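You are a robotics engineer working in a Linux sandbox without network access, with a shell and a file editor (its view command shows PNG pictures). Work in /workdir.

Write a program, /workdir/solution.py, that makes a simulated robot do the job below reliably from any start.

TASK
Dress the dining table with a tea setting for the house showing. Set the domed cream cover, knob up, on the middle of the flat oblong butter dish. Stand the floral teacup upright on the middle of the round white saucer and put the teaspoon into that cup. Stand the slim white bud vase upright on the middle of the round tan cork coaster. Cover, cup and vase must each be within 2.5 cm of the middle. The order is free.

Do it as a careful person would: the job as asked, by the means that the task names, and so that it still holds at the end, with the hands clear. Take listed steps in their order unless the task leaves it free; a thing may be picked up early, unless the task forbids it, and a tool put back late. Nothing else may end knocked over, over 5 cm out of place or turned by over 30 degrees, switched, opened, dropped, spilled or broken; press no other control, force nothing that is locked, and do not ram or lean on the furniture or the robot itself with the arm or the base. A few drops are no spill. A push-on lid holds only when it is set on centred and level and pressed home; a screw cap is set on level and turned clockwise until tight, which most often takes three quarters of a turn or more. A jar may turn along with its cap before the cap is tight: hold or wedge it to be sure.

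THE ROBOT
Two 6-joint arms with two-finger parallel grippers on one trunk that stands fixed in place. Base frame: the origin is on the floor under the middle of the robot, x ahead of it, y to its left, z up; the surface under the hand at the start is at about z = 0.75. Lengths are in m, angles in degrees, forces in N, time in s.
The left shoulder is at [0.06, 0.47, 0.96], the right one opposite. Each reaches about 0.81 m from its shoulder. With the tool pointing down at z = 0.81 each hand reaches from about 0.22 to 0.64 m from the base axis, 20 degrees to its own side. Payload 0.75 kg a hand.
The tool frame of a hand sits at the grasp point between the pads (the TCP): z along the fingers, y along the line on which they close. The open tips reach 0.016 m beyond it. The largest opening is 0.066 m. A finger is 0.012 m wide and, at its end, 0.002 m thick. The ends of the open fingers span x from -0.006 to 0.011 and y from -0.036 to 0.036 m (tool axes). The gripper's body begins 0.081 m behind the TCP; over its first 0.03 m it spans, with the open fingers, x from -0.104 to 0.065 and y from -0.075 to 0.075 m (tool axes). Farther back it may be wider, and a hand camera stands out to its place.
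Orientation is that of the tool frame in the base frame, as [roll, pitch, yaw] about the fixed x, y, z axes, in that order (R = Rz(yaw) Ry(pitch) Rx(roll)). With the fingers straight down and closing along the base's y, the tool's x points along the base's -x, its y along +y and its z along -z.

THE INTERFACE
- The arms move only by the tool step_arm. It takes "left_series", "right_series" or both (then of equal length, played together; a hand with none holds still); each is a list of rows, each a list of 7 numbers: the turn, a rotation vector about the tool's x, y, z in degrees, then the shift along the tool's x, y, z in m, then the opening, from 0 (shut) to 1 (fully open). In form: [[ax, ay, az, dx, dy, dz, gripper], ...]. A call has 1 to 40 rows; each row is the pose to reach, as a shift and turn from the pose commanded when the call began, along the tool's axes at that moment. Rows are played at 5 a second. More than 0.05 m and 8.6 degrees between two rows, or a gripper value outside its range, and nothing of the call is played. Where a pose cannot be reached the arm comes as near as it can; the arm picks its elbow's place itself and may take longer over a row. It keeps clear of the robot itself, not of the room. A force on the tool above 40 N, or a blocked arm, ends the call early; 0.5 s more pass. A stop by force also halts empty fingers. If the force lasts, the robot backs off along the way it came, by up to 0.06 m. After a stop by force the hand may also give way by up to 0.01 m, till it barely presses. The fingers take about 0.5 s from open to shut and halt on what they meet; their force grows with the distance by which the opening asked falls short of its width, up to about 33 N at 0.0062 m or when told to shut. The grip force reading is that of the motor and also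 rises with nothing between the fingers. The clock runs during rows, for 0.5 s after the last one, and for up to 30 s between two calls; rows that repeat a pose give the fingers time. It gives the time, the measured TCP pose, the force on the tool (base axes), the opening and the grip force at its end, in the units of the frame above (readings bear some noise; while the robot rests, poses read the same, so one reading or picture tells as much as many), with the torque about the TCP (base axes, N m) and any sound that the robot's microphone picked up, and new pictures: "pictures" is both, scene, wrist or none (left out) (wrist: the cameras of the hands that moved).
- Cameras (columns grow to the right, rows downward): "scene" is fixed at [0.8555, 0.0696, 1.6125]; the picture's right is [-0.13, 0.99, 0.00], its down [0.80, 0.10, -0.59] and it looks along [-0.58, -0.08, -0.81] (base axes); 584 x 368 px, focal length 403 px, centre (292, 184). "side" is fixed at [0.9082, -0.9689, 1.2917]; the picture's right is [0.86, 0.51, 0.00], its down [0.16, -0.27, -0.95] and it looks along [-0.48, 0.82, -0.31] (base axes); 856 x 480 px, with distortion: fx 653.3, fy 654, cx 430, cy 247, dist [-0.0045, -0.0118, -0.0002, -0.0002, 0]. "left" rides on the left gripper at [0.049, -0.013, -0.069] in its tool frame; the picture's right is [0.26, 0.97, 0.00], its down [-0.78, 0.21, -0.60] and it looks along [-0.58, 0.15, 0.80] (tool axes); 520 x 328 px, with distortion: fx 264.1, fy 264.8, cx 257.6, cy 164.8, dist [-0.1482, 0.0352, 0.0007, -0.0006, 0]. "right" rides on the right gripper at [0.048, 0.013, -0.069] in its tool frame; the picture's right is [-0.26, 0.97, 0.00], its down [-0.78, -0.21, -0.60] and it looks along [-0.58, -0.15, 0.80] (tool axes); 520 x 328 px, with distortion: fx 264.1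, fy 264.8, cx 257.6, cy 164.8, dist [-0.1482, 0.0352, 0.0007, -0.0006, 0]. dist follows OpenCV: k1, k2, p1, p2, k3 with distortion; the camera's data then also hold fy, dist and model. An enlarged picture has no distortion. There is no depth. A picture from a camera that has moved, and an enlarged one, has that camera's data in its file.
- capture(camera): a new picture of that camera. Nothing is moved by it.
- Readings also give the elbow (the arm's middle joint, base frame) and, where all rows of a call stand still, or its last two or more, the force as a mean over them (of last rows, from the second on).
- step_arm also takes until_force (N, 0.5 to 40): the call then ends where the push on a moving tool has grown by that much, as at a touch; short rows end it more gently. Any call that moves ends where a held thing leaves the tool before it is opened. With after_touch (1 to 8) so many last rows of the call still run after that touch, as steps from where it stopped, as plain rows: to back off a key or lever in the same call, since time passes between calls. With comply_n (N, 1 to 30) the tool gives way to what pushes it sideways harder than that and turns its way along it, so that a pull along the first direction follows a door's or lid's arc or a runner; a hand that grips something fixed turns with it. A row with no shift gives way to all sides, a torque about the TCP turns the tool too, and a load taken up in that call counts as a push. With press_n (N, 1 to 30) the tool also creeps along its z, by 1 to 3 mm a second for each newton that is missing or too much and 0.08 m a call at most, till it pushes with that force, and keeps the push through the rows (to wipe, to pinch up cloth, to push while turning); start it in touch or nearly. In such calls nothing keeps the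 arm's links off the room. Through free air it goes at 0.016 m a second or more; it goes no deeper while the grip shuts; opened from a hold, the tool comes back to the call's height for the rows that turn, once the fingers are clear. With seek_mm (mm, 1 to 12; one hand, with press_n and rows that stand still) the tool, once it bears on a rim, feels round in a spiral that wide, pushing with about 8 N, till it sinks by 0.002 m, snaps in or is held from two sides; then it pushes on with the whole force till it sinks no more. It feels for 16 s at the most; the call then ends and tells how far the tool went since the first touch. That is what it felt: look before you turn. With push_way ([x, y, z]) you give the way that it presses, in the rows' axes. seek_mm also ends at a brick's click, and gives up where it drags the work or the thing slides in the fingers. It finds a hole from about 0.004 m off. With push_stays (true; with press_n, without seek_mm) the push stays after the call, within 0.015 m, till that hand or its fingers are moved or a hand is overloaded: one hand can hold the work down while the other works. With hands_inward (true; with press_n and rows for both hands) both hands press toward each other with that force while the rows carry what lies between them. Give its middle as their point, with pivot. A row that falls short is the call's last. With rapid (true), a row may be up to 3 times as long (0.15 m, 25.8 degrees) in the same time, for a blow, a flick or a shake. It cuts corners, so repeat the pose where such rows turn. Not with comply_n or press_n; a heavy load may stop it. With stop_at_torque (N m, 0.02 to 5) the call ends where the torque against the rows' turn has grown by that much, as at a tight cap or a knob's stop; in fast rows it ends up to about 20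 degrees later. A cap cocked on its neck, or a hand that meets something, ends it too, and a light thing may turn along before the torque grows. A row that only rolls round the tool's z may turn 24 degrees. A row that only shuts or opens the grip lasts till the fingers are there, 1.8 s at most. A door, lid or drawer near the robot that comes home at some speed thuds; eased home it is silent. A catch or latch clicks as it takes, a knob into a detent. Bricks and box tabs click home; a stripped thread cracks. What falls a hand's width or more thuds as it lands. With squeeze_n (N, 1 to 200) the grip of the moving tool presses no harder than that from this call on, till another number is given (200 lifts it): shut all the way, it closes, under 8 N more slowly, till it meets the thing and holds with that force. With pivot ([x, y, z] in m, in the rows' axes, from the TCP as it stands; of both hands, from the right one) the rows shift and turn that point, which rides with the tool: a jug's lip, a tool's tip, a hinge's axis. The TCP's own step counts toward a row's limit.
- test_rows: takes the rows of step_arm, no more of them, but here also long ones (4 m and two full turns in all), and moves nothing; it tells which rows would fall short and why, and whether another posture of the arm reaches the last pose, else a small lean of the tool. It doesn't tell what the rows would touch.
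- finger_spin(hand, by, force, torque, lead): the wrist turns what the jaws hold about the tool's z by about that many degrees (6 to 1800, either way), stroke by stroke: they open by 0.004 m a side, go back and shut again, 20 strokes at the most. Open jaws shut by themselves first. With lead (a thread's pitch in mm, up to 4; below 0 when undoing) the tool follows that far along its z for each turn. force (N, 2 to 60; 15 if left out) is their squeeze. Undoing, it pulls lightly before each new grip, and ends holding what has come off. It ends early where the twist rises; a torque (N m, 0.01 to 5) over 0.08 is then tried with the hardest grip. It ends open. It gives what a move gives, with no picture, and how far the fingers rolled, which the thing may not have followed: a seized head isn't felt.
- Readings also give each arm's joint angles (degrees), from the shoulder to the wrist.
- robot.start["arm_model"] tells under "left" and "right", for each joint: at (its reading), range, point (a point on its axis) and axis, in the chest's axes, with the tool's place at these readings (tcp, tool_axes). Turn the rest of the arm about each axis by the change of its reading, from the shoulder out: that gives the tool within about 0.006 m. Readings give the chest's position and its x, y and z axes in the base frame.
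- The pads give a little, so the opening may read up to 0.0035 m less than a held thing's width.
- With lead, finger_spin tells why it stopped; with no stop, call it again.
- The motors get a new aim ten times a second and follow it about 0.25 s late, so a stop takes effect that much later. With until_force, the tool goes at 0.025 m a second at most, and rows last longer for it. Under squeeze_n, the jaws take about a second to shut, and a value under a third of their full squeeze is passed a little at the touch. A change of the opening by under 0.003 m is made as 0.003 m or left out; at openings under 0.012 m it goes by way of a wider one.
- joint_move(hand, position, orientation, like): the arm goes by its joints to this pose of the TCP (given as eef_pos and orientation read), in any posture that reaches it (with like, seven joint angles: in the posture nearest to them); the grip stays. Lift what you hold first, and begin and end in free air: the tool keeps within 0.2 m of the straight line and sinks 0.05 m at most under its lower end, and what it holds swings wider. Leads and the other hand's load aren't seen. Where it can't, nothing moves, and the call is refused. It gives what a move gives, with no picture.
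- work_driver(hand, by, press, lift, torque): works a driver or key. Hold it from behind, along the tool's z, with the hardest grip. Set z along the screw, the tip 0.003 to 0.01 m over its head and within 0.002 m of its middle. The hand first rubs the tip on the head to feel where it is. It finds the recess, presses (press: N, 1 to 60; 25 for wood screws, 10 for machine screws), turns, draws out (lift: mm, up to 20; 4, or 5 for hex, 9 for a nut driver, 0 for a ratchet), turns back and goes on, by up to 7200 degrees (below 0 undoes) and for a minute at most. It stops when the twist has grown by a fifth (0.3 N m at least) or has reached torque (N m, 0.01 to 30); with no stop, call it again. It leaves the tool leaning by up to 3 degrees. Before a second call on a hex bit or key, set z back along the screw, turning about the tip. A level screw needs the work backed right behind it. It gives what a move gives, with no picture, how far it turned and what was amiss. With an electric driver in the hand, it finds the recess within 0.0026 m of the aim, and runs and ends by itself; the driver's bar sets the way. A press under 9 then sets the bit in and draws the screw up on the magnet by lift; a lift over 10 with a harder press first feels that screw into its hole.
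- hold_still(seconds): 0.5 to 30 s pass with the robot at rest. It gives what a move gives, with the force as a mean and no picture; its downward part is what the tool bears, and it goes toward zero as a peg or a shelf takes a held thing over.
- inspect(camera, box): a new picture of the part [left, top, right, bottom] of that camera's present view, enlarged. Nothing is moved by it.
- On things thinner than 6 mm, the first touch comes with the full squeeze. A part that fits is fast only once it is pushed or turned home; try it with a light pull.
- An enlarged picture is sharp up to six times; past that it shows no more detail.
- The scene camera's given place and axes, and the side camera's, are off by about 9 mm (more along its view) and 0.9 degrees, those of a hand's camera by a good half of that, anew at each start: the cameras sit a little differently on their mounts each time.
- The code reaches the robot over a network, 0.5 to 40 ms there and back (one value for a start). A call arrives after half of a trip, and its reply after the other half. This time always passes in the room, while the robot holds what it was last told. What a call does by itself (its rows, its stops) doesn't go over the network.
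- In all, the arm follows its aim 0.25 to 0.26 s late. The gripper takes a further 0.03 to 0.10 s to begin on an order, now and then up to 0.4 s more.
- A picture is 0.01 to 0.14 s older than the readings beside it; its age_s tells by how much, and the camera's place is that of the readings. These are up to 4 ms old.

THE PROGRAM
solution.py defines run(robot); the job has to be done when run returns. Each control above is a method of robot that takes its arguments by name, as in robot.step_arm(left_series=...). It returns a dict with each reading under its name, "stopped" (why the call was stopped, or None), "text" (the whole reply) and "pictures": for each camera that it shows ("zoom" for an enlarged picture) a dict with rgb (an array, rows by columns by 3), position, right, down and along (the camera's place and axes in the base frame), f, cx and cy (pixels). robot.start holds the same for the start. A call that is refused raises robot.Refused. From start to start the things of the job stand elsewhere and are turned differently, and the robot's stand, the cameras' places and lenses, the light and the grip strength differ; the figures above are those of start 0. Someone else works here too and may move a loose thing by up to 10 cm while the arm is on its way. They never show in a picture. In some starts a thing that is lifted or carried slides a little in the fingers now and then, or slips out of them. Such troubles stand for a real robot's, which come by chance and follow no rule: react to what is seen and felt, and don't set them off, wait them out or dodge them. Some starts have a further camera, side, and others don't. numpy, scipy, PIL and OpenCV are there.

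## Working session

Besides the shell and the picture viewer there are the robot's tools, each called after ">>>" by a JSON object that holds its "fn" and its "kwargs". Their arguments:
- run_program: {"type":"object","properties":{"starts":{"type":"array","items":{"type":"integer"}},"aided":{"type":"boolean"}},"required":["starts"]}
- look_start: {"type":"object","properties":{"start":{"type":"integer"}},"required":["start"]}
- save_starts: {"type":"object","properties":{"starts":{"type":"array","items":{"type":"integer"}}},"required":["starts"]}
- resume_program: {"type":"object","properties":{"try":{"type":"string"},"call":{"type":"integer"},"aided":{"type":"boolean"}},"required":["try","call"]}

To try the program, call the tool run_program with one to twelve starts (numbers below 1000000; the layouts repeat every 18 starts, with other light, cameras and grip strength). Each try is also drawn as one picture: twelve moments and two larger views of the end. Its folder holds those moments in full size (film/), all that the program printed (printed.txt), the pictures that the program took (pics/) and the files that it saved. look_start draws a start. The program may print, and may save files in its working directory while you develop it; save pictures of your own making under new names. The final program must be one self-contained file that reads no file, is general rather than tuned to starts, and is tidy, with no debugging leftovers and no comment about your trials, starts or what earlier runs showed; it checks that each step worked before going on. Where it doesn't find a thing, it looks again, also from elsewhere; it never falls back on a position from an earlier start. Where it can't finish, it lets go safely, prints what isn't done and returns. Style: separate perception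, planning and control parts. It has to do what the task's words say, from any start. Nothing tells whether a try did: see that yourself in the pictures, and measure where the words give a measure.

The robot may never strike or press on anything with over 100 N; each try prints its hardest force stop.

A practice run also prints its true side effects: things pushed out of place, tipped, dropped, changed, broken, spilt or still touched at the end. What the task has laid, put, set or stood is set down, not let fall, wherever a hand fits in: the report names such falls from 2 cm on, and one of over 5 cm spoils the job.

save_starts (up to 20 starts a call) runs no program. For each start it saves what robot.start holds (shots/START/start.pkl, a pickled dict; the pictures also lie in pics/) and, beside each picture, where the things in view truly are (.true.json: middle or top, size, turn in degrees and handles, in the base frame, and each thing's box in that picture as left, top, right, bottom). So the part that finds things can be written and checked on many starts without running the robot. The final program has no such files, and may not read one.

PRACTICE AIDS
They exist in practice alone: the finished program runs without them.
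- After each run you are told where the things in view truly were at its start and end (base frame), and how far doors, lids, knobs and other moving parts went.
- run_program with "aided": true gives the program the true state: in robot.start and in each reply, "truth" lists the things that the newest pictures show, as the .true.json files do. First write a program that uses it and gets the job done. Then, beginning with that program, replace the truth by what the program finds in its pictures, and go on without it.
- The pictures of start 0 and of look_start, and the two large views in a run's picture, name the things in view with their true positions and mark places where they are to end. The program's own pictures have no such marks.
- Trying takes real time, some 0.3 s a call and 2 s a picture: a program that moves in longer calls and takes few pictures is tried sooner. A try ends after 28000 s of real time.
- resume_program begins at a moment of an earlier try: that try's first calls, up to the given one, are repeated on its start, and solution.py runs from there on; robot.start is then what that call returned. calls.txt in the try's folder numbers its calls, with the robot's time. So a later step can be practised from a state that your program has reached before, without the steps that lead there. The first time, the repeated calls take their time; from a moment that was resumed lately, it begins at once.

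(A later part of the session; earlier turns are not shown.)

View /tmp/m0.png

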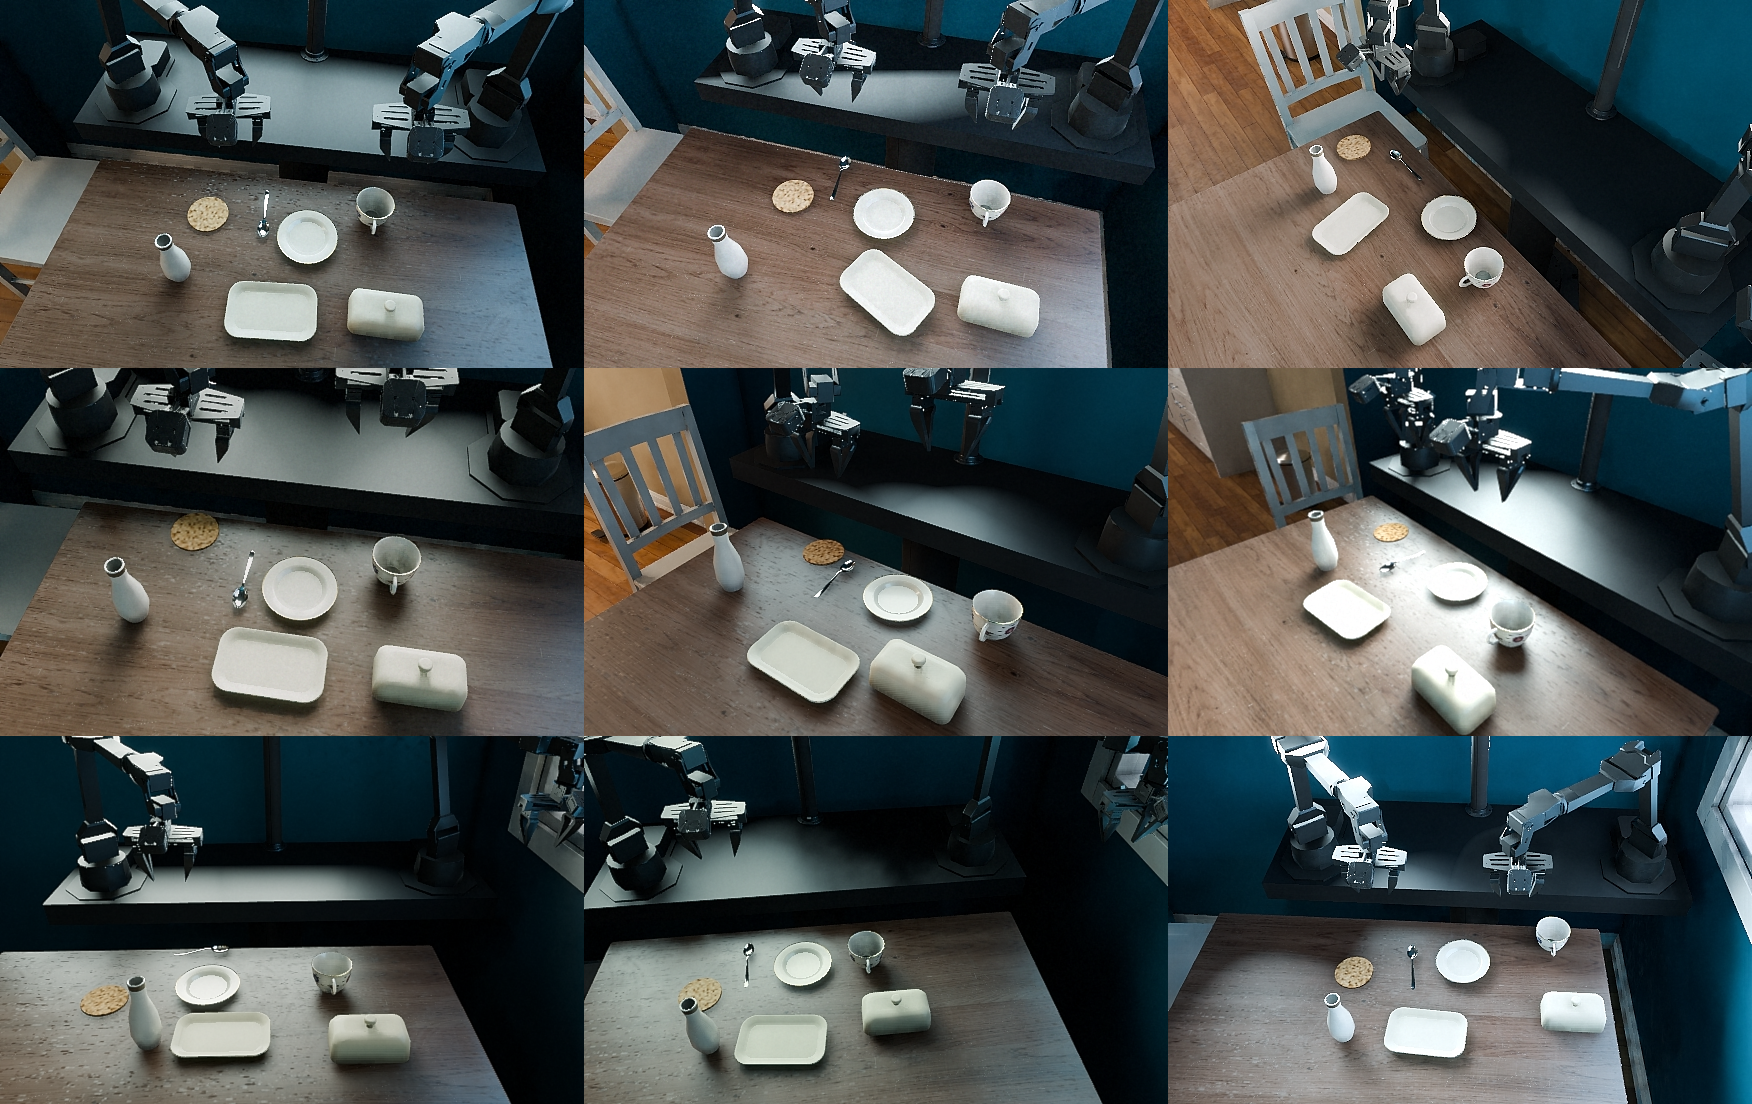

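View /tmp/m1.png

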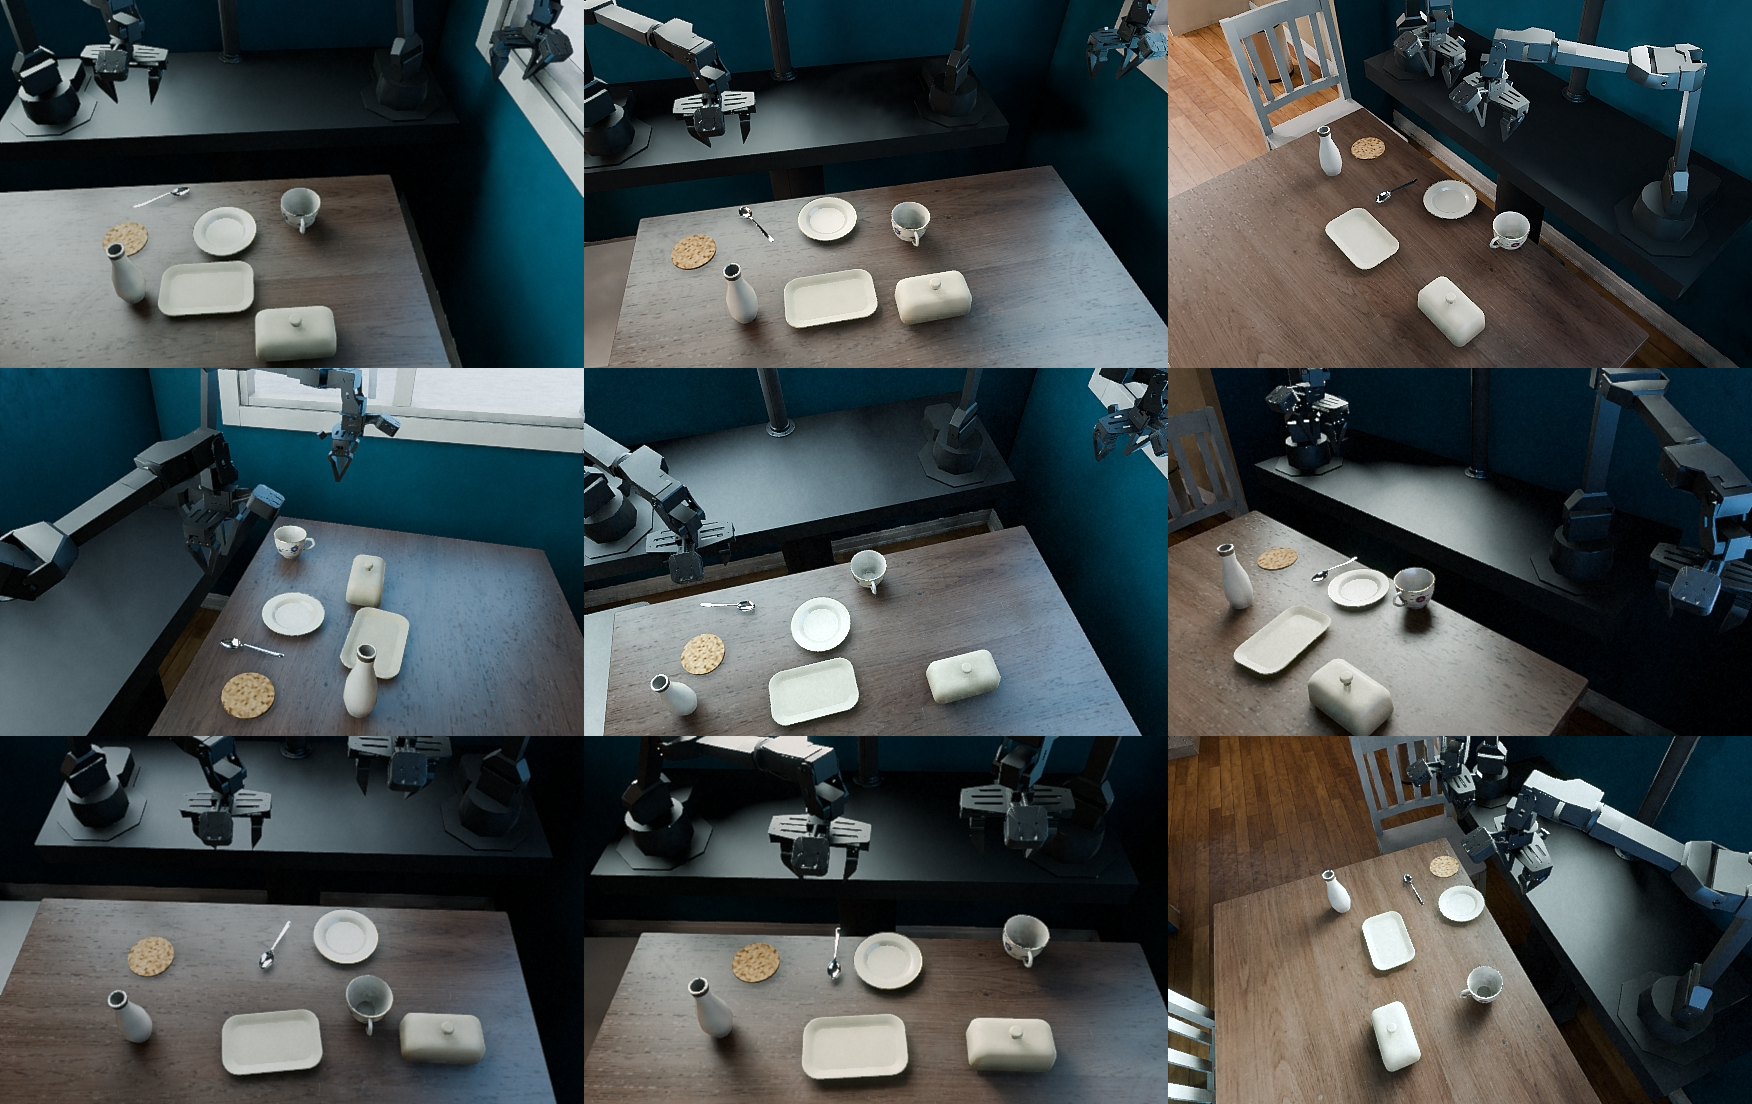

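```bash
cd /workdir; mkdir -p dev; cat > solution.py <<'EOF'
import pickle, numpy as np
def run(robot):
    print(robot.start.keys())
    print(robot.start['truth'])
    out=[]
    for cam in ['scene','side']:
        r=robot.capture(camera=cam)
        print(r.keys(), r['text'])
        tr=r['truth']
        things=tr['things'] if isinstance(tr,dict) else tr
        for o in things:
            if 'box' in o:
                print(o)
        p=r['pictures'][cam]
        for o in things:
            if 'centre' not in o: continue
            d=np.array(o['centre'])-p['position']
            z=d@p['along']; u=p['cx']+p['f']*(d@p['right'])/z; v=p['cy']+p['f']*(d@p['down'])/z
            h=p['f']*max(o['size'])*0.5/z+14
            try:
                q=robot.inspect(camera=cam,box=[int(u-h),int(v-h),int(u+h),int(v+h)])
            except robot.Refused as e:
                print('refused',e); continue
            z=q['pictures']['zoom']
            print(cam,o['name'],z['rgb'].shape,{k:v for k,v in z.items() if k!='rgb'}, [int(u-h),int(v-h),int(u+h),int(v+h)])
            out.append((cam,o,z))
    pickle.dump(out,open('zooms.pkl','wb'))
EOF
```

```text
(no output)
```

>>> {"fn": "run_program", "kwargs": {"starts": [0], "aided": true}}

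```text
start 0: the program ran to its end; ended at 0 s after 16 calls; force stops 0; side effects: none; picture: runs/002_start0/film.png
truly, at the start (base frame, m): butter dish lid middle [0.555, 0.227, 0.787], turned 90.0 degrees; butter dish top [0.576, -0.008, 0.756], turned 94.0 degrees; floral teacup middle [0.325, 0.196, 0.783], turned 0.0 degrees; saucer top [0.39, 0.047, 0.755], turned 0.0 degrees; teaspoon middle [0.337, -0.064, 0.757], turned 5.0 degrees; bud vase middle [0.516, -0.227, 0.825], turned -13.0 degrees; coaster top [0.358, -0.203, 0.756], turned 74.0 degrees; coaster middle [0.358, -0.203, 0.753], turned 74.0 degrees; gold-rimmed saucer middle [0.39, 0.047, 0.759], turned 0.0 degrees; butter dish middle [0.576, -0.008, 0.758], turned 94.0 degrees
truly, at the end (base frame, m): butter dish lid middle [0.555, 0.227, 0.787], turned 90.0 degrees; butter dish top [0.576, -0.008, 0.756], turned 94.0 degrees; floral teacup middle [0.325, 0.196, 0.783], turned 0.0 degrees; saucer top [0.39, 0.047, 0.755], turned 0.0 degrees; teaspoon middle [0.337, -0.064, 0.757], turned 5.0 degrees; bud vase middle [0.516, -0.227, 0.825], turned -13.0 degrees; coaster top [0.358, -0.203, 0.756], turned 74.0 degrees; coaster middle [0.358, -0.203, 0.753], turned 74.0 degrees; gold-rimmed saucer middle [0.39, 0.047, 0.759], turned 0.0 degrees; butter dish middle [0.576, -0.008, 0.758], turned 94.0 degrees
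0.587 ]), 'along': array([-0.5821, -0.0755, -0.8096]), 'f': 1683.5, 'cx': 229.3, 'cy': -33.5, 'age_s': 0.071} [263, 192, 351, 280]
scene butter dish (368, 584, 3) {'position': array([0.8555, 0.0696, 1.6125]), 'right': array([-0.1286,  0.9917,  0.    ]), 'down': array([ 0.8029,  0.1041, -0.587 ]), 'along': array([-0.5821, -0.0755, -0.8096]), 'f': 1266.3, 'cx': 353.3, 'cy': -210.7, 'age_s': 0.081} [214, 251, 331, 368]
dict_keys(['stopped', 'text', 'taken', 'truth', 'pictures']) taken
side butter dish lid (479, 856, 3) {'position': array([ 0.9082, -0.9689,  1.2917]), 'right': array([0.8625, 0.506 , 0.    ]), 'down': array([ 0.1582, -0.2697, -0.9499]), 'along': array([-0.4806,  0.8193, -0.3127]), 'f': 3037.9, 'cx': -267.9, 'cy': 9.2, 'age_s': 0.064} [528, 245, 631, 348]
side floral teacup (479, 856, 3) {'position': array([ 0.9082, -0.9689,  1.2917]), 'right': array([0.8625, 0.506 , 0.    ]), 'down': array([ 0.1582, -0.2697, -0.9499]), 'along': array([-0.4806,  0.8193, -0.3127]), 'f': 3772.2, 'cx': 196.7, 'cy': 34.5, 'age_s': 0.084} [429, 241, 511, 324]
side teaspoon (479, 856, 3) {'position': array([ 0.9082, -0.9689,  1.2917]), 'right': array([0.8625, 0.506 , 0.    ]), 'down': array([ 0.1582, -0.2697, -0.9499]), 'along': array([-0.4806,  0.8193, -0.3127]), 'f': 2982.5, 'cx': 516.8, 'cy': -196.1, 'age_s': 0.081} [358, 290, 463, 395]
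side bud vase (479, 856, 3) {'position': array([ 0.9082, -0.9689,  1.2917]), 'right': array([0.8625, 0.506 , 0.    ]), 'down': array([ 0.1582, -0.2697, -0.9499]), 'along': array([-0.4806,  0.8193, -0.3127]), 'f': 2369.8, 'cx': 337.2, 'cy': -213.9, 'age_s': 0.067} [389, 306, 521, 438]
side coaster (479, 856, 3) {'position': array([ 0.9082, -0.9689,  1.2917]), 'right': array([0.8625, 0.506 , 0.    ]), 'down': array([ 0.1582, -0.2697, -0.9499]), 'along': array([-0.4806,  0.8193, -0.3127]), 'f': 3475.9, 'cx': 715.3, 'cy': -473.0, 'age_s': 0.064} [331, 336, 421, 426]
side gold-rimmed saucer (479, 856, 3) {'position': array([ 0.9082, -0.9689,  1.2917]), 'right': array([0.8625, 0.506 , 0.    ]), 'down': array([ 0.1582, -0.2697, -0.9499]), 'along': array([-0.4806,  0.8193, -0.3127]), 'f': 3011.2, 'cx': 268.7, 'cy': -119.8, 'age_s': 0.084} [413, 273, 516, 377]
side butter dish (479, 856, 3) {'position': array([ 0.9082, -0.9689,  1.2917]), 'right': array([0.8625, 0.506 , 0.    ]), 'down': array([ 0.1582, -0.2697, -0.9499]), 'along': array([-0.4806,  0.8193, -0.3127]), 'f': 2233.3, 'cx': 29.2, 'cy': -150.3, 'age_s': 0.08} [477, 291, 616, 431]
```

```bash
cd /workdir; ls -R runs/002_start0 | head -70; head -c 3000 runs/002_start0/printed.txt; cat runs/002_start0/calls.txt | head -5; python3 -c "
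import pickle, numpy as np
from PIL import Image
z=pickle.load(open('runs/002_start0/zooms.pkl','rb'))
W=Image.new('RGB',(480*4,480*2))
for j,(c,o,p) in enumerate([a for a in z if a[0]=='side']):
    im=Image.fromarray(p['rgb']); W.paste(im.crop((188,0,668,480)),((j%4)*480,(j//4)*480))
W.save('/tmp/a.png')
W=Image.new('RGB',(368*4,368*2))
for j,(c,o,p) in enumerate([a for a in z if a[0]=='scene']):
    im=Image.fromarray(p['rgb']); W.paste(im.crop((108,0,476,368)),((j%4)*368,(j//4)*368))
W.save('/tmp/b.png')
"
```

```text
runs/002_start0:
calls.txt
film
film.png
pics
printed.txt
solution.py
zooms.pkl

runs/002_start0/film:
00_0s.png
01_0s.png
02_0s.png
03_0s.png
04_0s.png
05_0s.png
06_0s.png
07_0s.png
08_0s.png
09_0s.png
10_0s.png
11_0s.png

runs/002_start0/pics:
000_left.json
000_left.png
000_right.json
000_right.png
000_scene.json
000_scene.png
000_side.json
000_side.png
001_scene.json
001_scene.png
002_zoom.json
002_zoom.png
003_zoom.json
003_zoom.png
004_zoom.json
004_zoom.png
005_zoom.json
005_zoom.png
006_zoom.json
006_zoom.png
007_zoom.json
007_zoom.png
008_zoom.json
008_zoom.png
009_side.json
009_side.png
010_zoom.json
010_zoom.png
011_zoom.json
011_zoom.png
012_zoom.json
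012_zoom.png
013_zoom.json
013_zoom.png
014_zoom.json
014_zoom.png
015_zoom.json
015_zoom.png
016_zoom.json
016_zoom.png
dict_keys(['stopped', 'text', 'time', 'left_eef_pos', 'left_orientation', 'left_ft_force', 'left_ft_torque', 'left_gripper_width', 'left_grip_force', 'left_joint angles', 'left_elbow', 'right_eef_pos', 'right_orientation', 'right_ft_force', 'right_ft_torque', 'right_gripper_width', 'right_grip_force', 'right_joint angles', 'right_elbow', 'chest position', 'chest axes', 'truth', 'pictures', 'arm_model'])
[{'name': 'butter dish lid', 'centre': [0.555, 0.227, 0.787], 'size': [0.15, 0.086, 0.075], 'yaw': 90.0, 'tilt': 0, 'foot_top_z': [0.75, 0.824], 'handles': [[0.555, 0.227, 0.82]]}, {'name': 'butter dish', 'top': [0.576, -0.008, 0.756], 'size': [0.134, 0.07], 'yaw': 94.0}, {'name': 'floral teacup', 'centre': [0.325, 0.196, 0.783], 'size': [0.117, 0.088, 0.066], 'yaw': 0.0, 'tilt': 0, 'foot_top_z': [0.75, 0.816]}, {'name': 'saucer', 'top': [0.39, 0.047, 0.755], 'size': [0.069, 0.069], 'yaw': 0.0}, {'name': 'teaspoon', 'centre': [0.337, -0.064, 0.757], 'size': [0.14, 0.029, 0.014], 'yaw': 5.0, 'tilt': 0, 'foot_top_z': [0.75, 0.764], 'handles': [[0.318, -0.066, 0.757]]}, {'name': 'bud vase', 'centre': [0.516, -0.227, 0.825], 'size': [0.06, 0.058, 0.15], 'yaw': -13.0, 'tilt': 0, 'foot_top_z': [0.75, 0.9]}, {'name': 'coaster', 'top': [0.358, -0.203, 0.756], 'size': [0.08, 0.08], 'yaw': 74.0}, {'name': 'coaster', 'centre': [0.358, -0.203, 0.753], 'size': [0.1, 0.1, 0.006], 'yaw': 74.0, 'tilt': 0, 'foot_top_z': [0.75, 0.756]}, {'name': 'gold-rimmed saucer', 'centre': [0.39, 0.047, 0.759], 'size': [0.144, 0.144, 0.018], 'yaw': 0.0, 'tilt': 0, 'foot_top_z': [0.75, 0.768]}, {'name': 'butter dish', 'centre': [0.576, -0.008, 0.758], 'size': [0.19, 0.12, 0.016], 'yaw':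 94.0, 'tilt': 0, 'foot_top_z': [0.75, 0.766]}]
dict_keys(['stopped', 'text', 'taken', 'truth', 'pictures']) taken
scene butter dish lid (368, 584, 3) {'position': array([0.8555, 0.0696, 1.6125]), 'right': array([-0.1286,  0.9917,  0.    ]), 'down': array([ 0.8029,  0.1041, -0.587 ]), 'along': array([-0.5821, -0.0755, -0.8096]), 'f': 1466.9, 'cx': -48.7, 'cy': -273.3, 'age_s': 0.092} [335, 259, 436, 360]
scene floral teacup (368, 584, 3) {'position': array([0.8555, 0.0696, 1.6125]), 'right': array([-0.1286,  0.9917,  0.    ]), 'down': array([ 0.8029,  0.1041, -0.587 ]), 'along': array([-0.5821, -0.0755, -0.8096]), 'f': 1924.1, 'cx': -90.3, 'cy': 38.2, 'age_s': 0.078} [334, 176, 410, 253]
scene teaspoon (368, 584, 3) {'position': array([0.8555, 0.0696, 1.6125]), 'right': array([-0.1286,  0.9917,  0.    ]), 'down': array([ 0.8029,  0.1041, -0.587 ]), 'along': array([-0.5821, -0.0755, -0.8096]), 'f': 1763.7, 'cx': 410.3, 'cy': 61.3, 'age_s': 0.088} [223, 170, 307, 254]
scene bud vase (368, 584, 3) {'position': array([0.8555, 0.0696, 1.6125]), 'right': array([-0.1286,  0.9917,  0.    ]), 'down': array([ 0.8029,  0.1041, -0.587 ]), 'along': array([-0.5821, -0.0755, -0.8096]), 'f': 1511.8, 'cx': 735.1, 'cy': -93.9, 'age_s': 0.075} [125, 209, 223, 307]
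scene coaster (368, 584, 3) {'position': array([0.851 0.1 s capture
2 0.1 s inspect
3 0.1 s inspect
4 0.1 s inspect
5 0.1 s inspect
```

View /tmp/a.png

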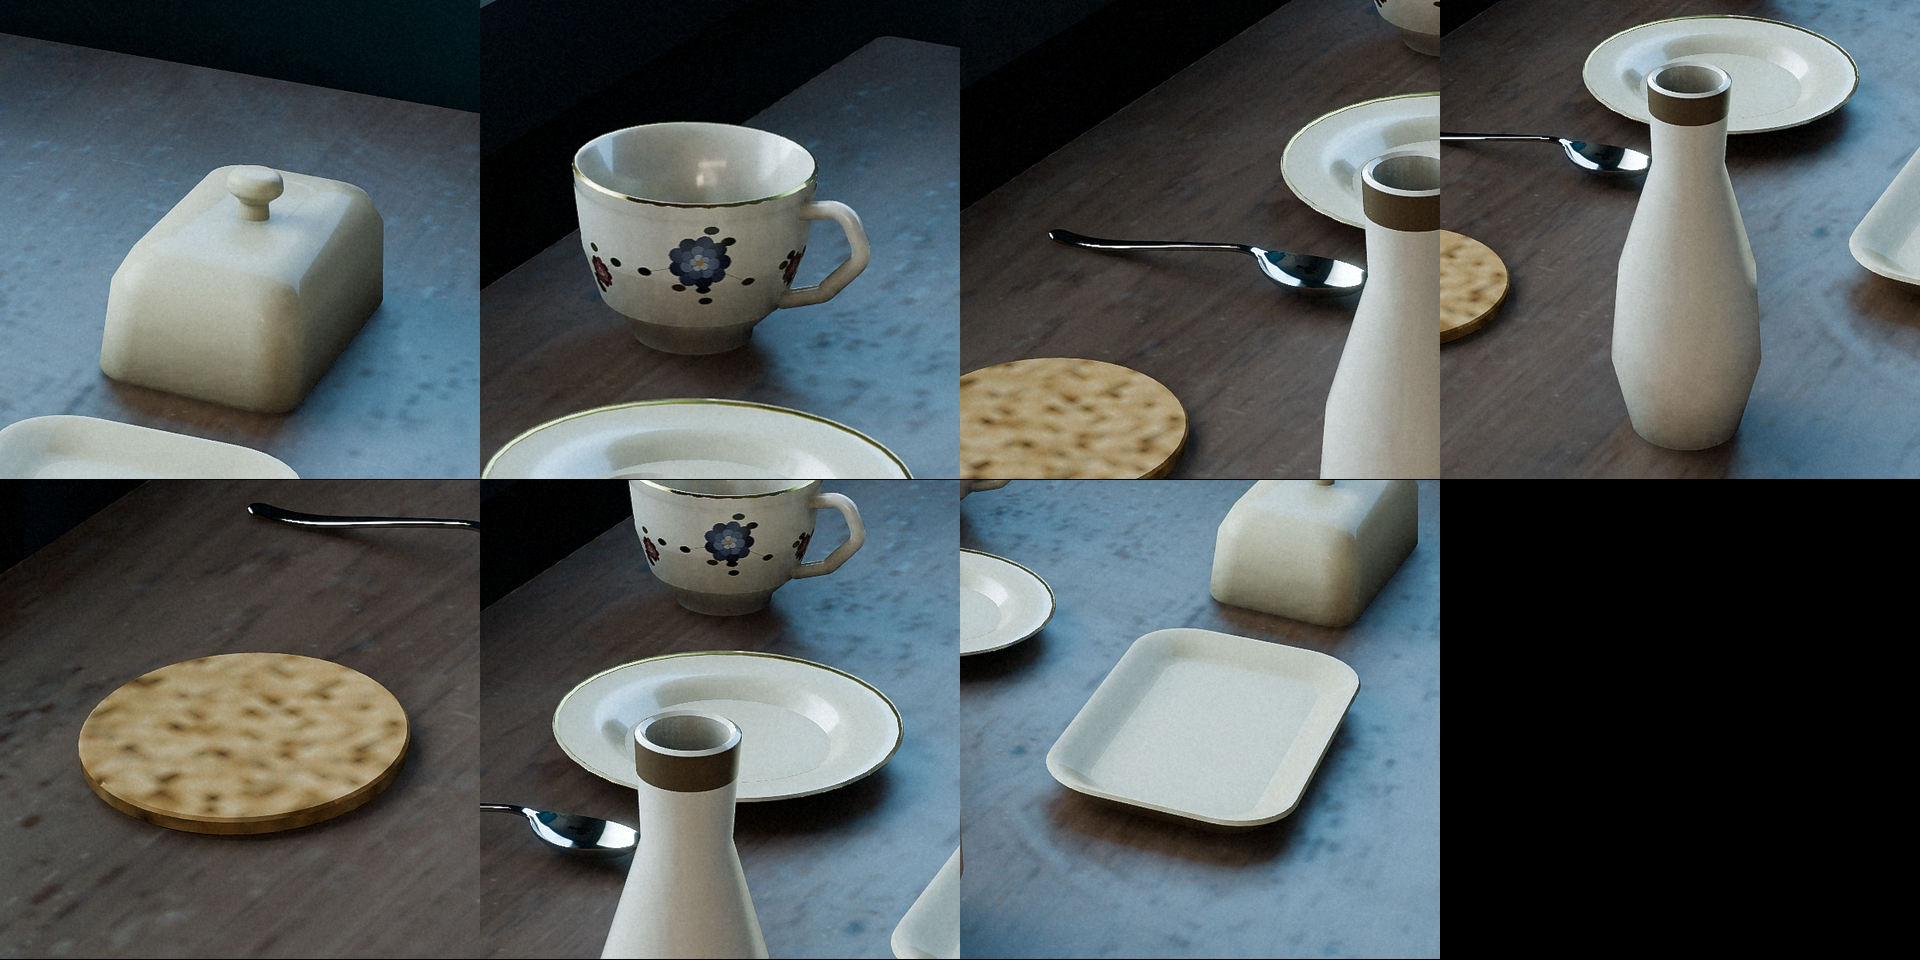

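View /tmp/b.png

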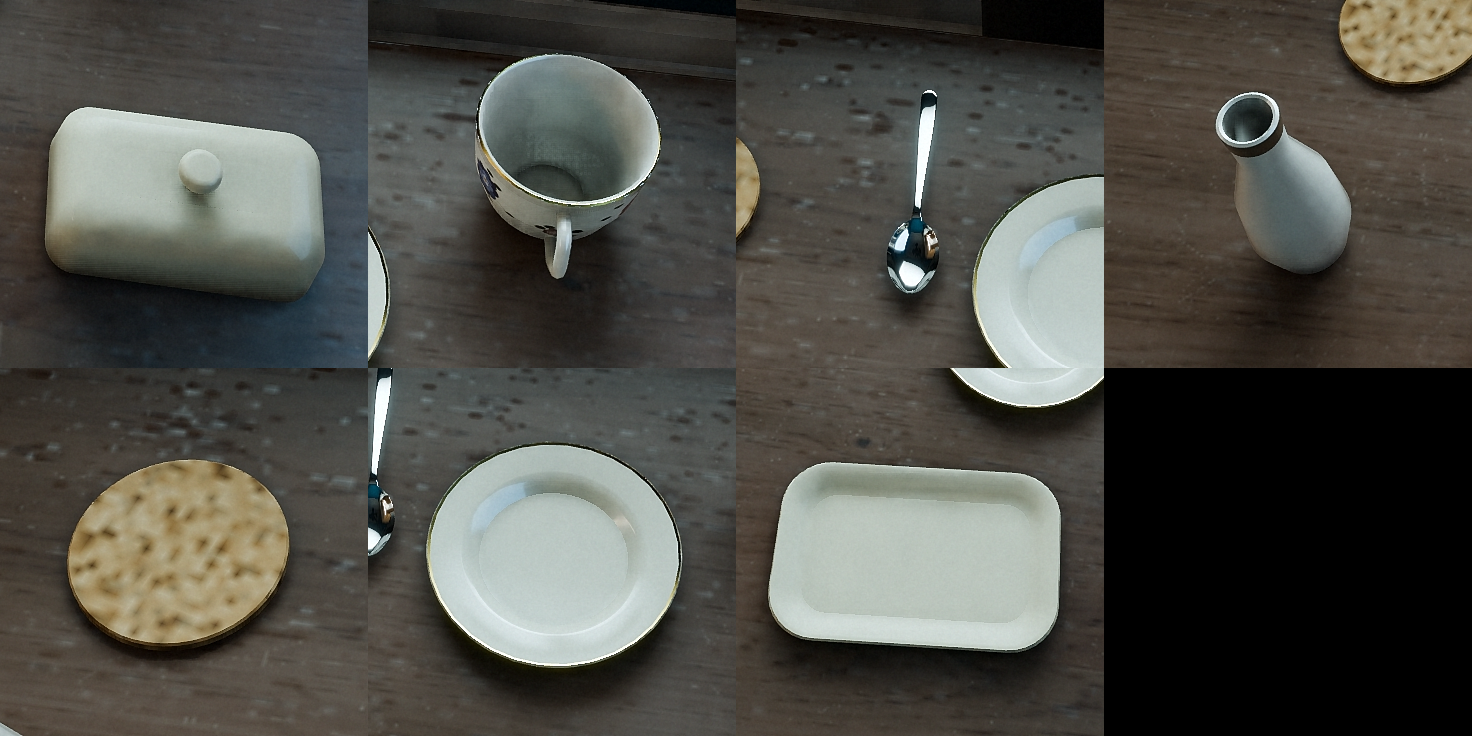

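```bash
cd /workdir; python3 -c "
from PIL import Image
W=Image.new('RGB',(520*3,328*2))
for j,(i,c) in enumerate([(1,'left'),(3,'left'),(5,'left'),(1,'right'),(3,'right'),(5,'right')]):
    W.paste(Image.open(f'shots/{i}/pics/000_{c}.png'),((j%3)*520,(j//3)*328))
W.save('/tmp/a.png')
W=Image.new('RGB',(428*4,240*3))
for j in range(12):
    W.paste(Image.open(f'shots/{j+1}/pics/000_side.png').resize((428,240)),((j%4)*428,(j//4)*240))
W.save('/tmp/b.png')
import pickle,numpy as np
from scipy.spatial.transform import Rotation as Ro
for i in range(6):
    s=pickle.load(open(f'shots/{i}/start.pkl','rb'))
    for h in ['left','right']:
        p=s['pictures'][h]; R=Ro.from_euler('xyz',s[h+'_orientation'],degrees=True).as_matrix()
        print(i,h,np.round(R.T@(p['position']-s[h+'_eef_pos']),4),np.round(R.T@p['right'],3),np.round(R.T@p['along'],3),p['f'],p['fy'],p['cx'],p['cy'],p['dist'])
"
```

```text
0 left [ 0.0501 -0.0134 -0.0688] [0.257 0.966 0.002] [-0.577  0.152  0.802] 264.1 264.8 257.6 164.8 [-0.1482  0.0352  0.0007 -0.0006  0.    ]
0 right [ 0.0477  0.0126 -0.0704] [-0.256  0.967  0.001] [-0.577 -0.154  0.802] 264.1 264.8 257.6 164.8 [-0.1482  0.0352  0.0007 -0.0006  0.    ]
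1 left [ 0.0485 -0.0133 -0.0696] [0.255 0.967 0.001] [-0.577  0.152  0.803] 264.1 264.8 257.6 164.8 [-0.1482  0.0352  0.0007 -0.0006  0.    ]
1 right [ 0.0479  0.0126 -0.07  ] [-0.256  0.967  0.001] [-0.578 -0.154  0.801] 264.1 264.8 257.6 164.8 [-0.1482  0.0352  0.0007 -0.0006  0.    ]
2 left [ 0.0482 -0.0137 -0.0694] [0.257 0.966 0.001] [-0.578  0.153  0.802] 264.1 264.8 257.6 164.8 [-0.1482  0.0352  0.0007 -0.0006  0.    ]
2 right [ 0.0479  0.0126 -0.0703] [-0.256  0.967  0.   ] [-0.578 -0.154  0.801] 264.1 264.8 257.6 164.8 [-0.1482  0.0352  0.0007 -0.0006  0.    ]
3 left [ 0.0478 -0.0117 -0.0693] [0.257 0.966 0.001] [-0.577  0.153  0.802] 264.1 264.8 257.6 164.8 [-0.1482  0.0352  0.0007 -0.0006  0.    ]
3 right [ 0.0475  0.0127 -0.0703] [-0.256  0.967 -0.   ] [-0.577 -0.153  0.802] 264.1 264.8 257.6 164.8 [-0.1482  0.0352  0.0007 -0.0006  0.    ]
4 left [ 0.0491 -0.013  -0.0696] [ 0.256  0.967 -0.001] [-0.577  0.153  0.802] 264.1 264.8 257.6 164.8 [-0.1482  0.0352  0.0007 -0.0006  0.    ]
4 right [ 0.0478  0.0128 -0.0702] [-0.255  0.967  0.001] [-0.577 -0.153  0.803] 264.1 264.8 257.6 164.8 [-0.1482  0.0352  0.0007 -0.0006  0.    ]
5 left [ 0.0473 -0.0113 -0.0696] [0.257 0.966 0.001] [-0.577  0.152  0.803] 264.1 264.8 257.6 164.8 [-0.1482  0.0352  0.0007 -0.0006  0.    ]
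5 right [ 0.048   0.0129 -0.0702] [-0.255  0.967  0.001] [-0.577 -0.153  0.802] 264.1 264.8 257.6 164.8 [-0.1482  0.0352  0.0007 -0.0006  0.    ]
```

View /tmp/a.png

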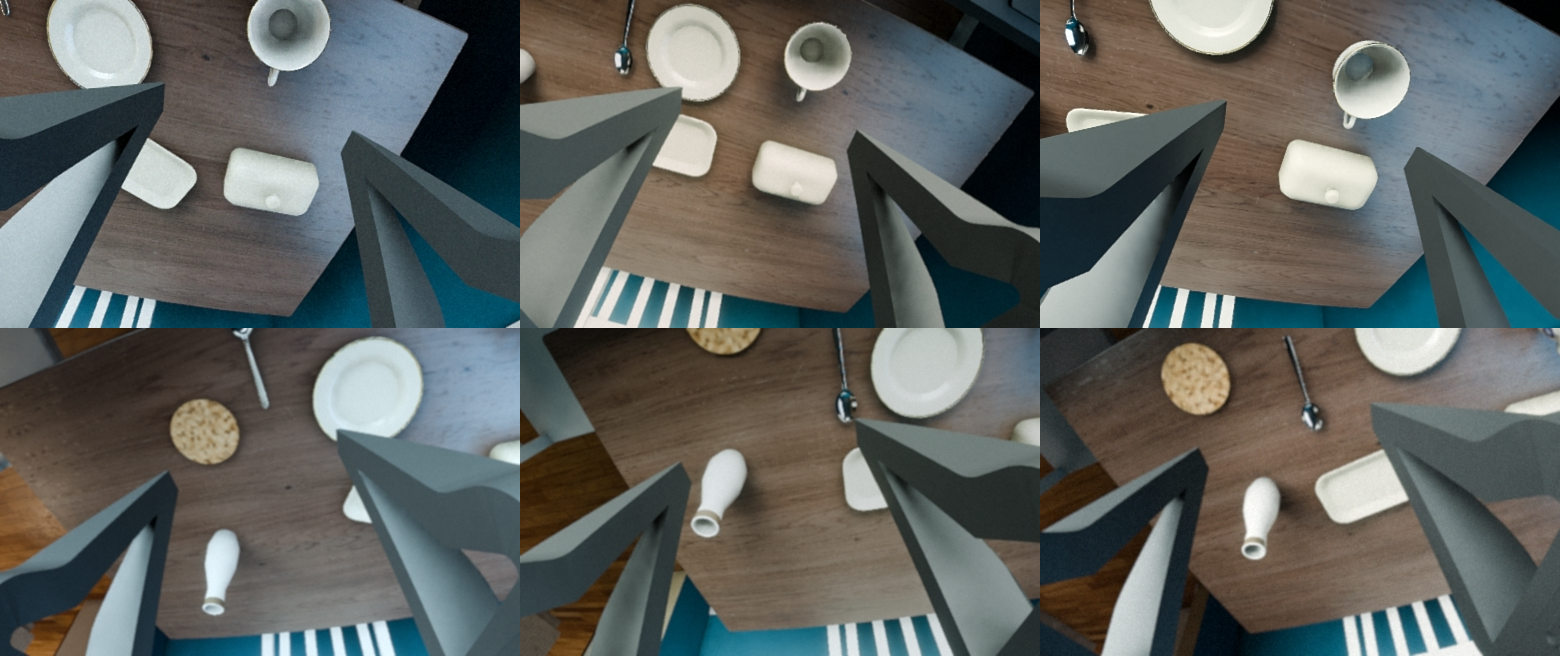

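View /tmp/b.png

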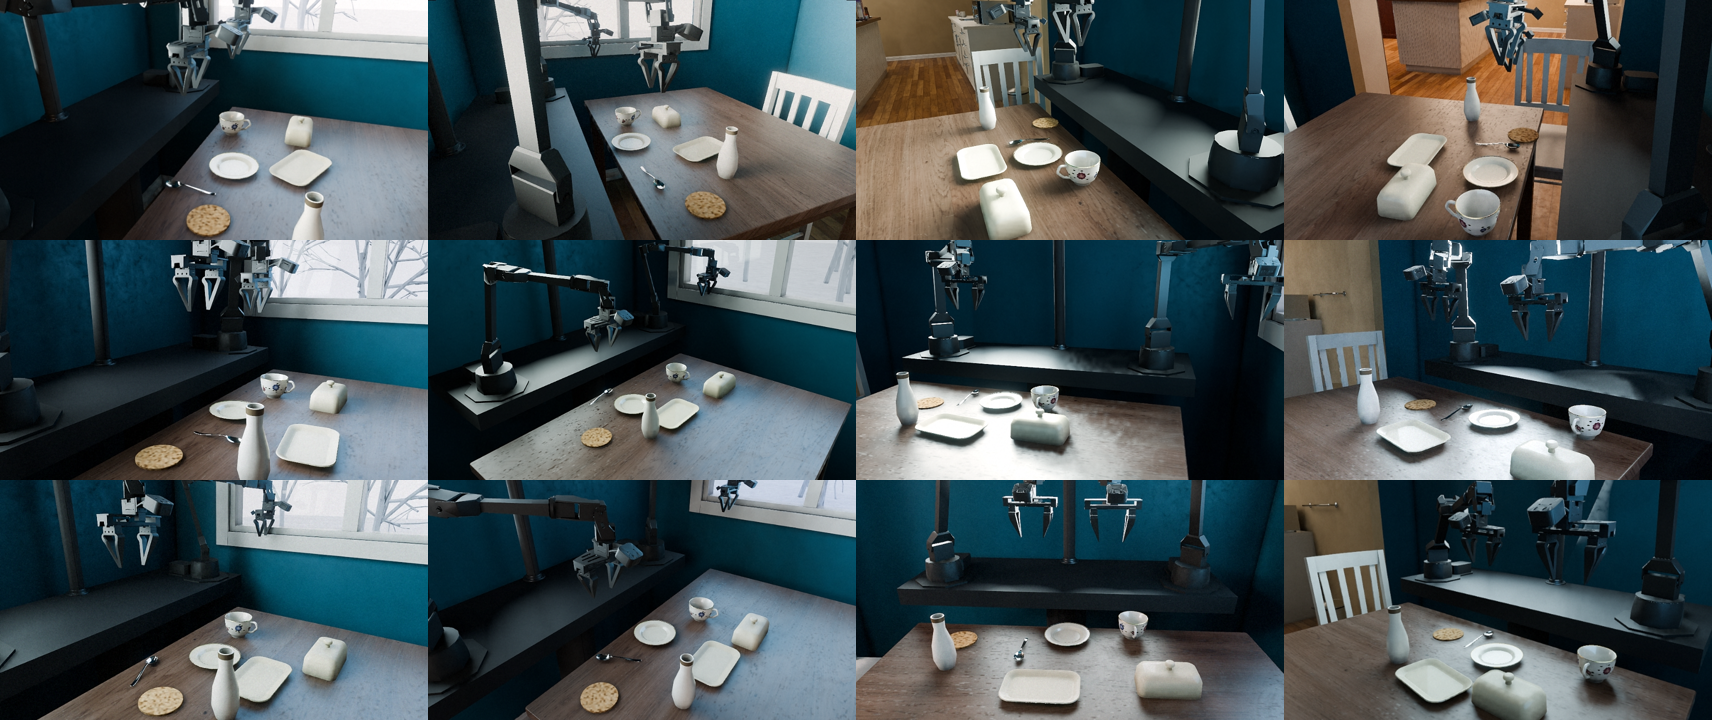

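```bash
cd /workdir; cat > solution.py <<'EOF'
import pickle, numpy as np
from scipy.spatial.transform import Rotation as Ro, Slerp
def T_of(r,h):
    T=np.eye(4); T[:3,:3]=Ro.from_euler('xyz',r[h+'_orientation'],degrees=True).as_matrix(); T[:3,3]=r[h+'_eef_pos']; return T
def tool(p,az,tilt):
    T=np.eye(4); T[:3,:3]=(Ro.from_euler('z',az,degrees=True)*Ro.from_euler('y',180-tilt,degrees=True)).as_matrix(); T[:3,3]=p; return T
def run(robot):
    log=[]
    cmd={h:T_of(robot.start,h) for h in('left','right')}
    last=[robot.start]
    def rec(tag,r):
        d={k:v for k,v in r.items()}; d['tag']=tag; d['cmd']={h:c.copy() for h,c in cmd.items()}; log.append(d)
    def go(tg,g=1.0,pics='wrist',tag=''):
        ser={};n=1
        for h,T in tg.items():
            D=np.linalg.inv(cmd[h])@T
            rv=np.degrees(Ro.from_matrix(D[:3,:3]).as_rotvec())
            n=max(n,int(np.ceil(max(np.linalg.norm(rv)/7,np.linalg.norm(D[:3,3])/0.03))))
            ser[h]=(rv,D[:3,3])
        kw={h+'_series':[[*(rv*min(k,n)/n),*(d*min(k,n)/n),g] for k in range(1,n+4)] for h,(rv,d) in ser.items()}
        if pics: kw['pictures']=pics
        r=robot.step_arm(**kw)
        for h,T in tg.items():
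            cmd[h]=T.copy(); M=T_of(r,h)
            print(tag,h,'err mm',np.round(1000*(M[:3,3]-T[:3,3]),1),'deg',np.round(np.degrees(Ro.from_matrix(M[:3,:3]@T[:3,:3].T).as_rotvec()),1),r[h+'_ft_force'],r['stopped'],r[h+'_gripper_width'],r[h+'_grip_force'])
        rec(tag,r); last[0]=r
        return r
    def zoom(cam,pt,half,tag):
        p=robot.start['pictures'][cam]
        d=np.array(pt)-p['position']; z=d@p['along']; u=p['cx']+p['f']*(d@p['right'])/z; v=p['cy']+p['f']*(d@p['down'])/z
        h=p['f']*half/z
        try: rec(tag,robot.inspect(camera=cam,box=[int(u-h),int(v-h),int(u+h),int(v+h)]))
        except robot.Refused as e: print('refused',e)
    rec('start',robot.start)
    for g in (1,0.75,0.5,0.25,0,1):
        r=go(dict(cmd),g,tag=f'open{g}')
    print(r['text'])
    for az in (0,60,-30):
        r=go({'right':tool([0.40,-0.12,0.93],az,0)},tag=f'gr{az}')
        for cam in ('scene','side'):
            zoom(cam,np.array(r['right_eef_pos'])+[0,0,0.07],0.125,f'grip {cam} {az}')
    L=[([0.33,0.2,1.0],0,0),([0.33,0.2,0.9],0,0),([0.33,0.2,0.9],-45,0),([0.33,0.2,0.9],-90,0),([0.33,0.2,0.9],45,0),([0.5,0.22,0.92],0,0),([0.5,0.22,0.92],-30,20),([0.52,0.22,0.90],-30,40),([0.5,0.05,0.9],-45,30),([0.55,0.02,0.88],-45,45),([0.38,0.07,0.9],-45,0),([0.33,0.2,0.9],0,0),([0.33,0.2,1.0],0,0)]
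    go({'right':tool([0.30,-0.35,1.05],0,0)},pics=None,tag='park')
    for i,(p,az,t) in enumerate(L): go({'left':tool(p,az,t)},tag=f'L{i}')
    T=cmd['left'].copy()
    for i,d in enumerate([(2,0,0),(2,0,0),(2,0,0),(2,0,0),(-2,0,0),(-2,0,0),(-2,0,0),(-2,0,0),(0,0,2),(0,0,2),(0,0,2),(0,0,2),(0,0,-2),(0,0,-2),(0,0,-2),(0,0,-2),(0,2,0),(0,2,0),(0,2,0),(0,-2,0),(0,-2,0),(0,-2,0)]):
        T[:3,3]+=np.array(d)/1000; go({'left':T.copy()},pics=None,tag=f's{d}')
    go({'left':tool([0.30,0.35,1.05],0,0)},pics=None,tag='park')
    R=[([0.33,-0.12,1.0],0,0),([0.33,-0.08,0.85],0,0),([0.33,-0.08,0.85],45,0),([0.33,-0.08,0.85],90,0),([0.33,-0.08,0.85],-45,0),([0.33,-0.12,1.0],0,0),([0.48,-0.23,0.98],0,0),([0.48,-0.23,0.98],30,20),([0.5,-0.05,0.98],45,25),([0.52,-0.04,0.9],45,30),([0.55,0.0,0.88],45,45),([0.38,0.02,0.9],50,10),([0.33,-0.12,1.0],0,0)]
    for i,(p,az,t) in enumerate(R): go({'right':tool(p,az,t)},tag=f'R{i}')
    print(robot.test_rows(right_series=[[0,0,0,-0.5,0,0,1]]))
    pickle.dump(log,open('log.pkl','wb'))
EOF
```

```text
(no output)
```

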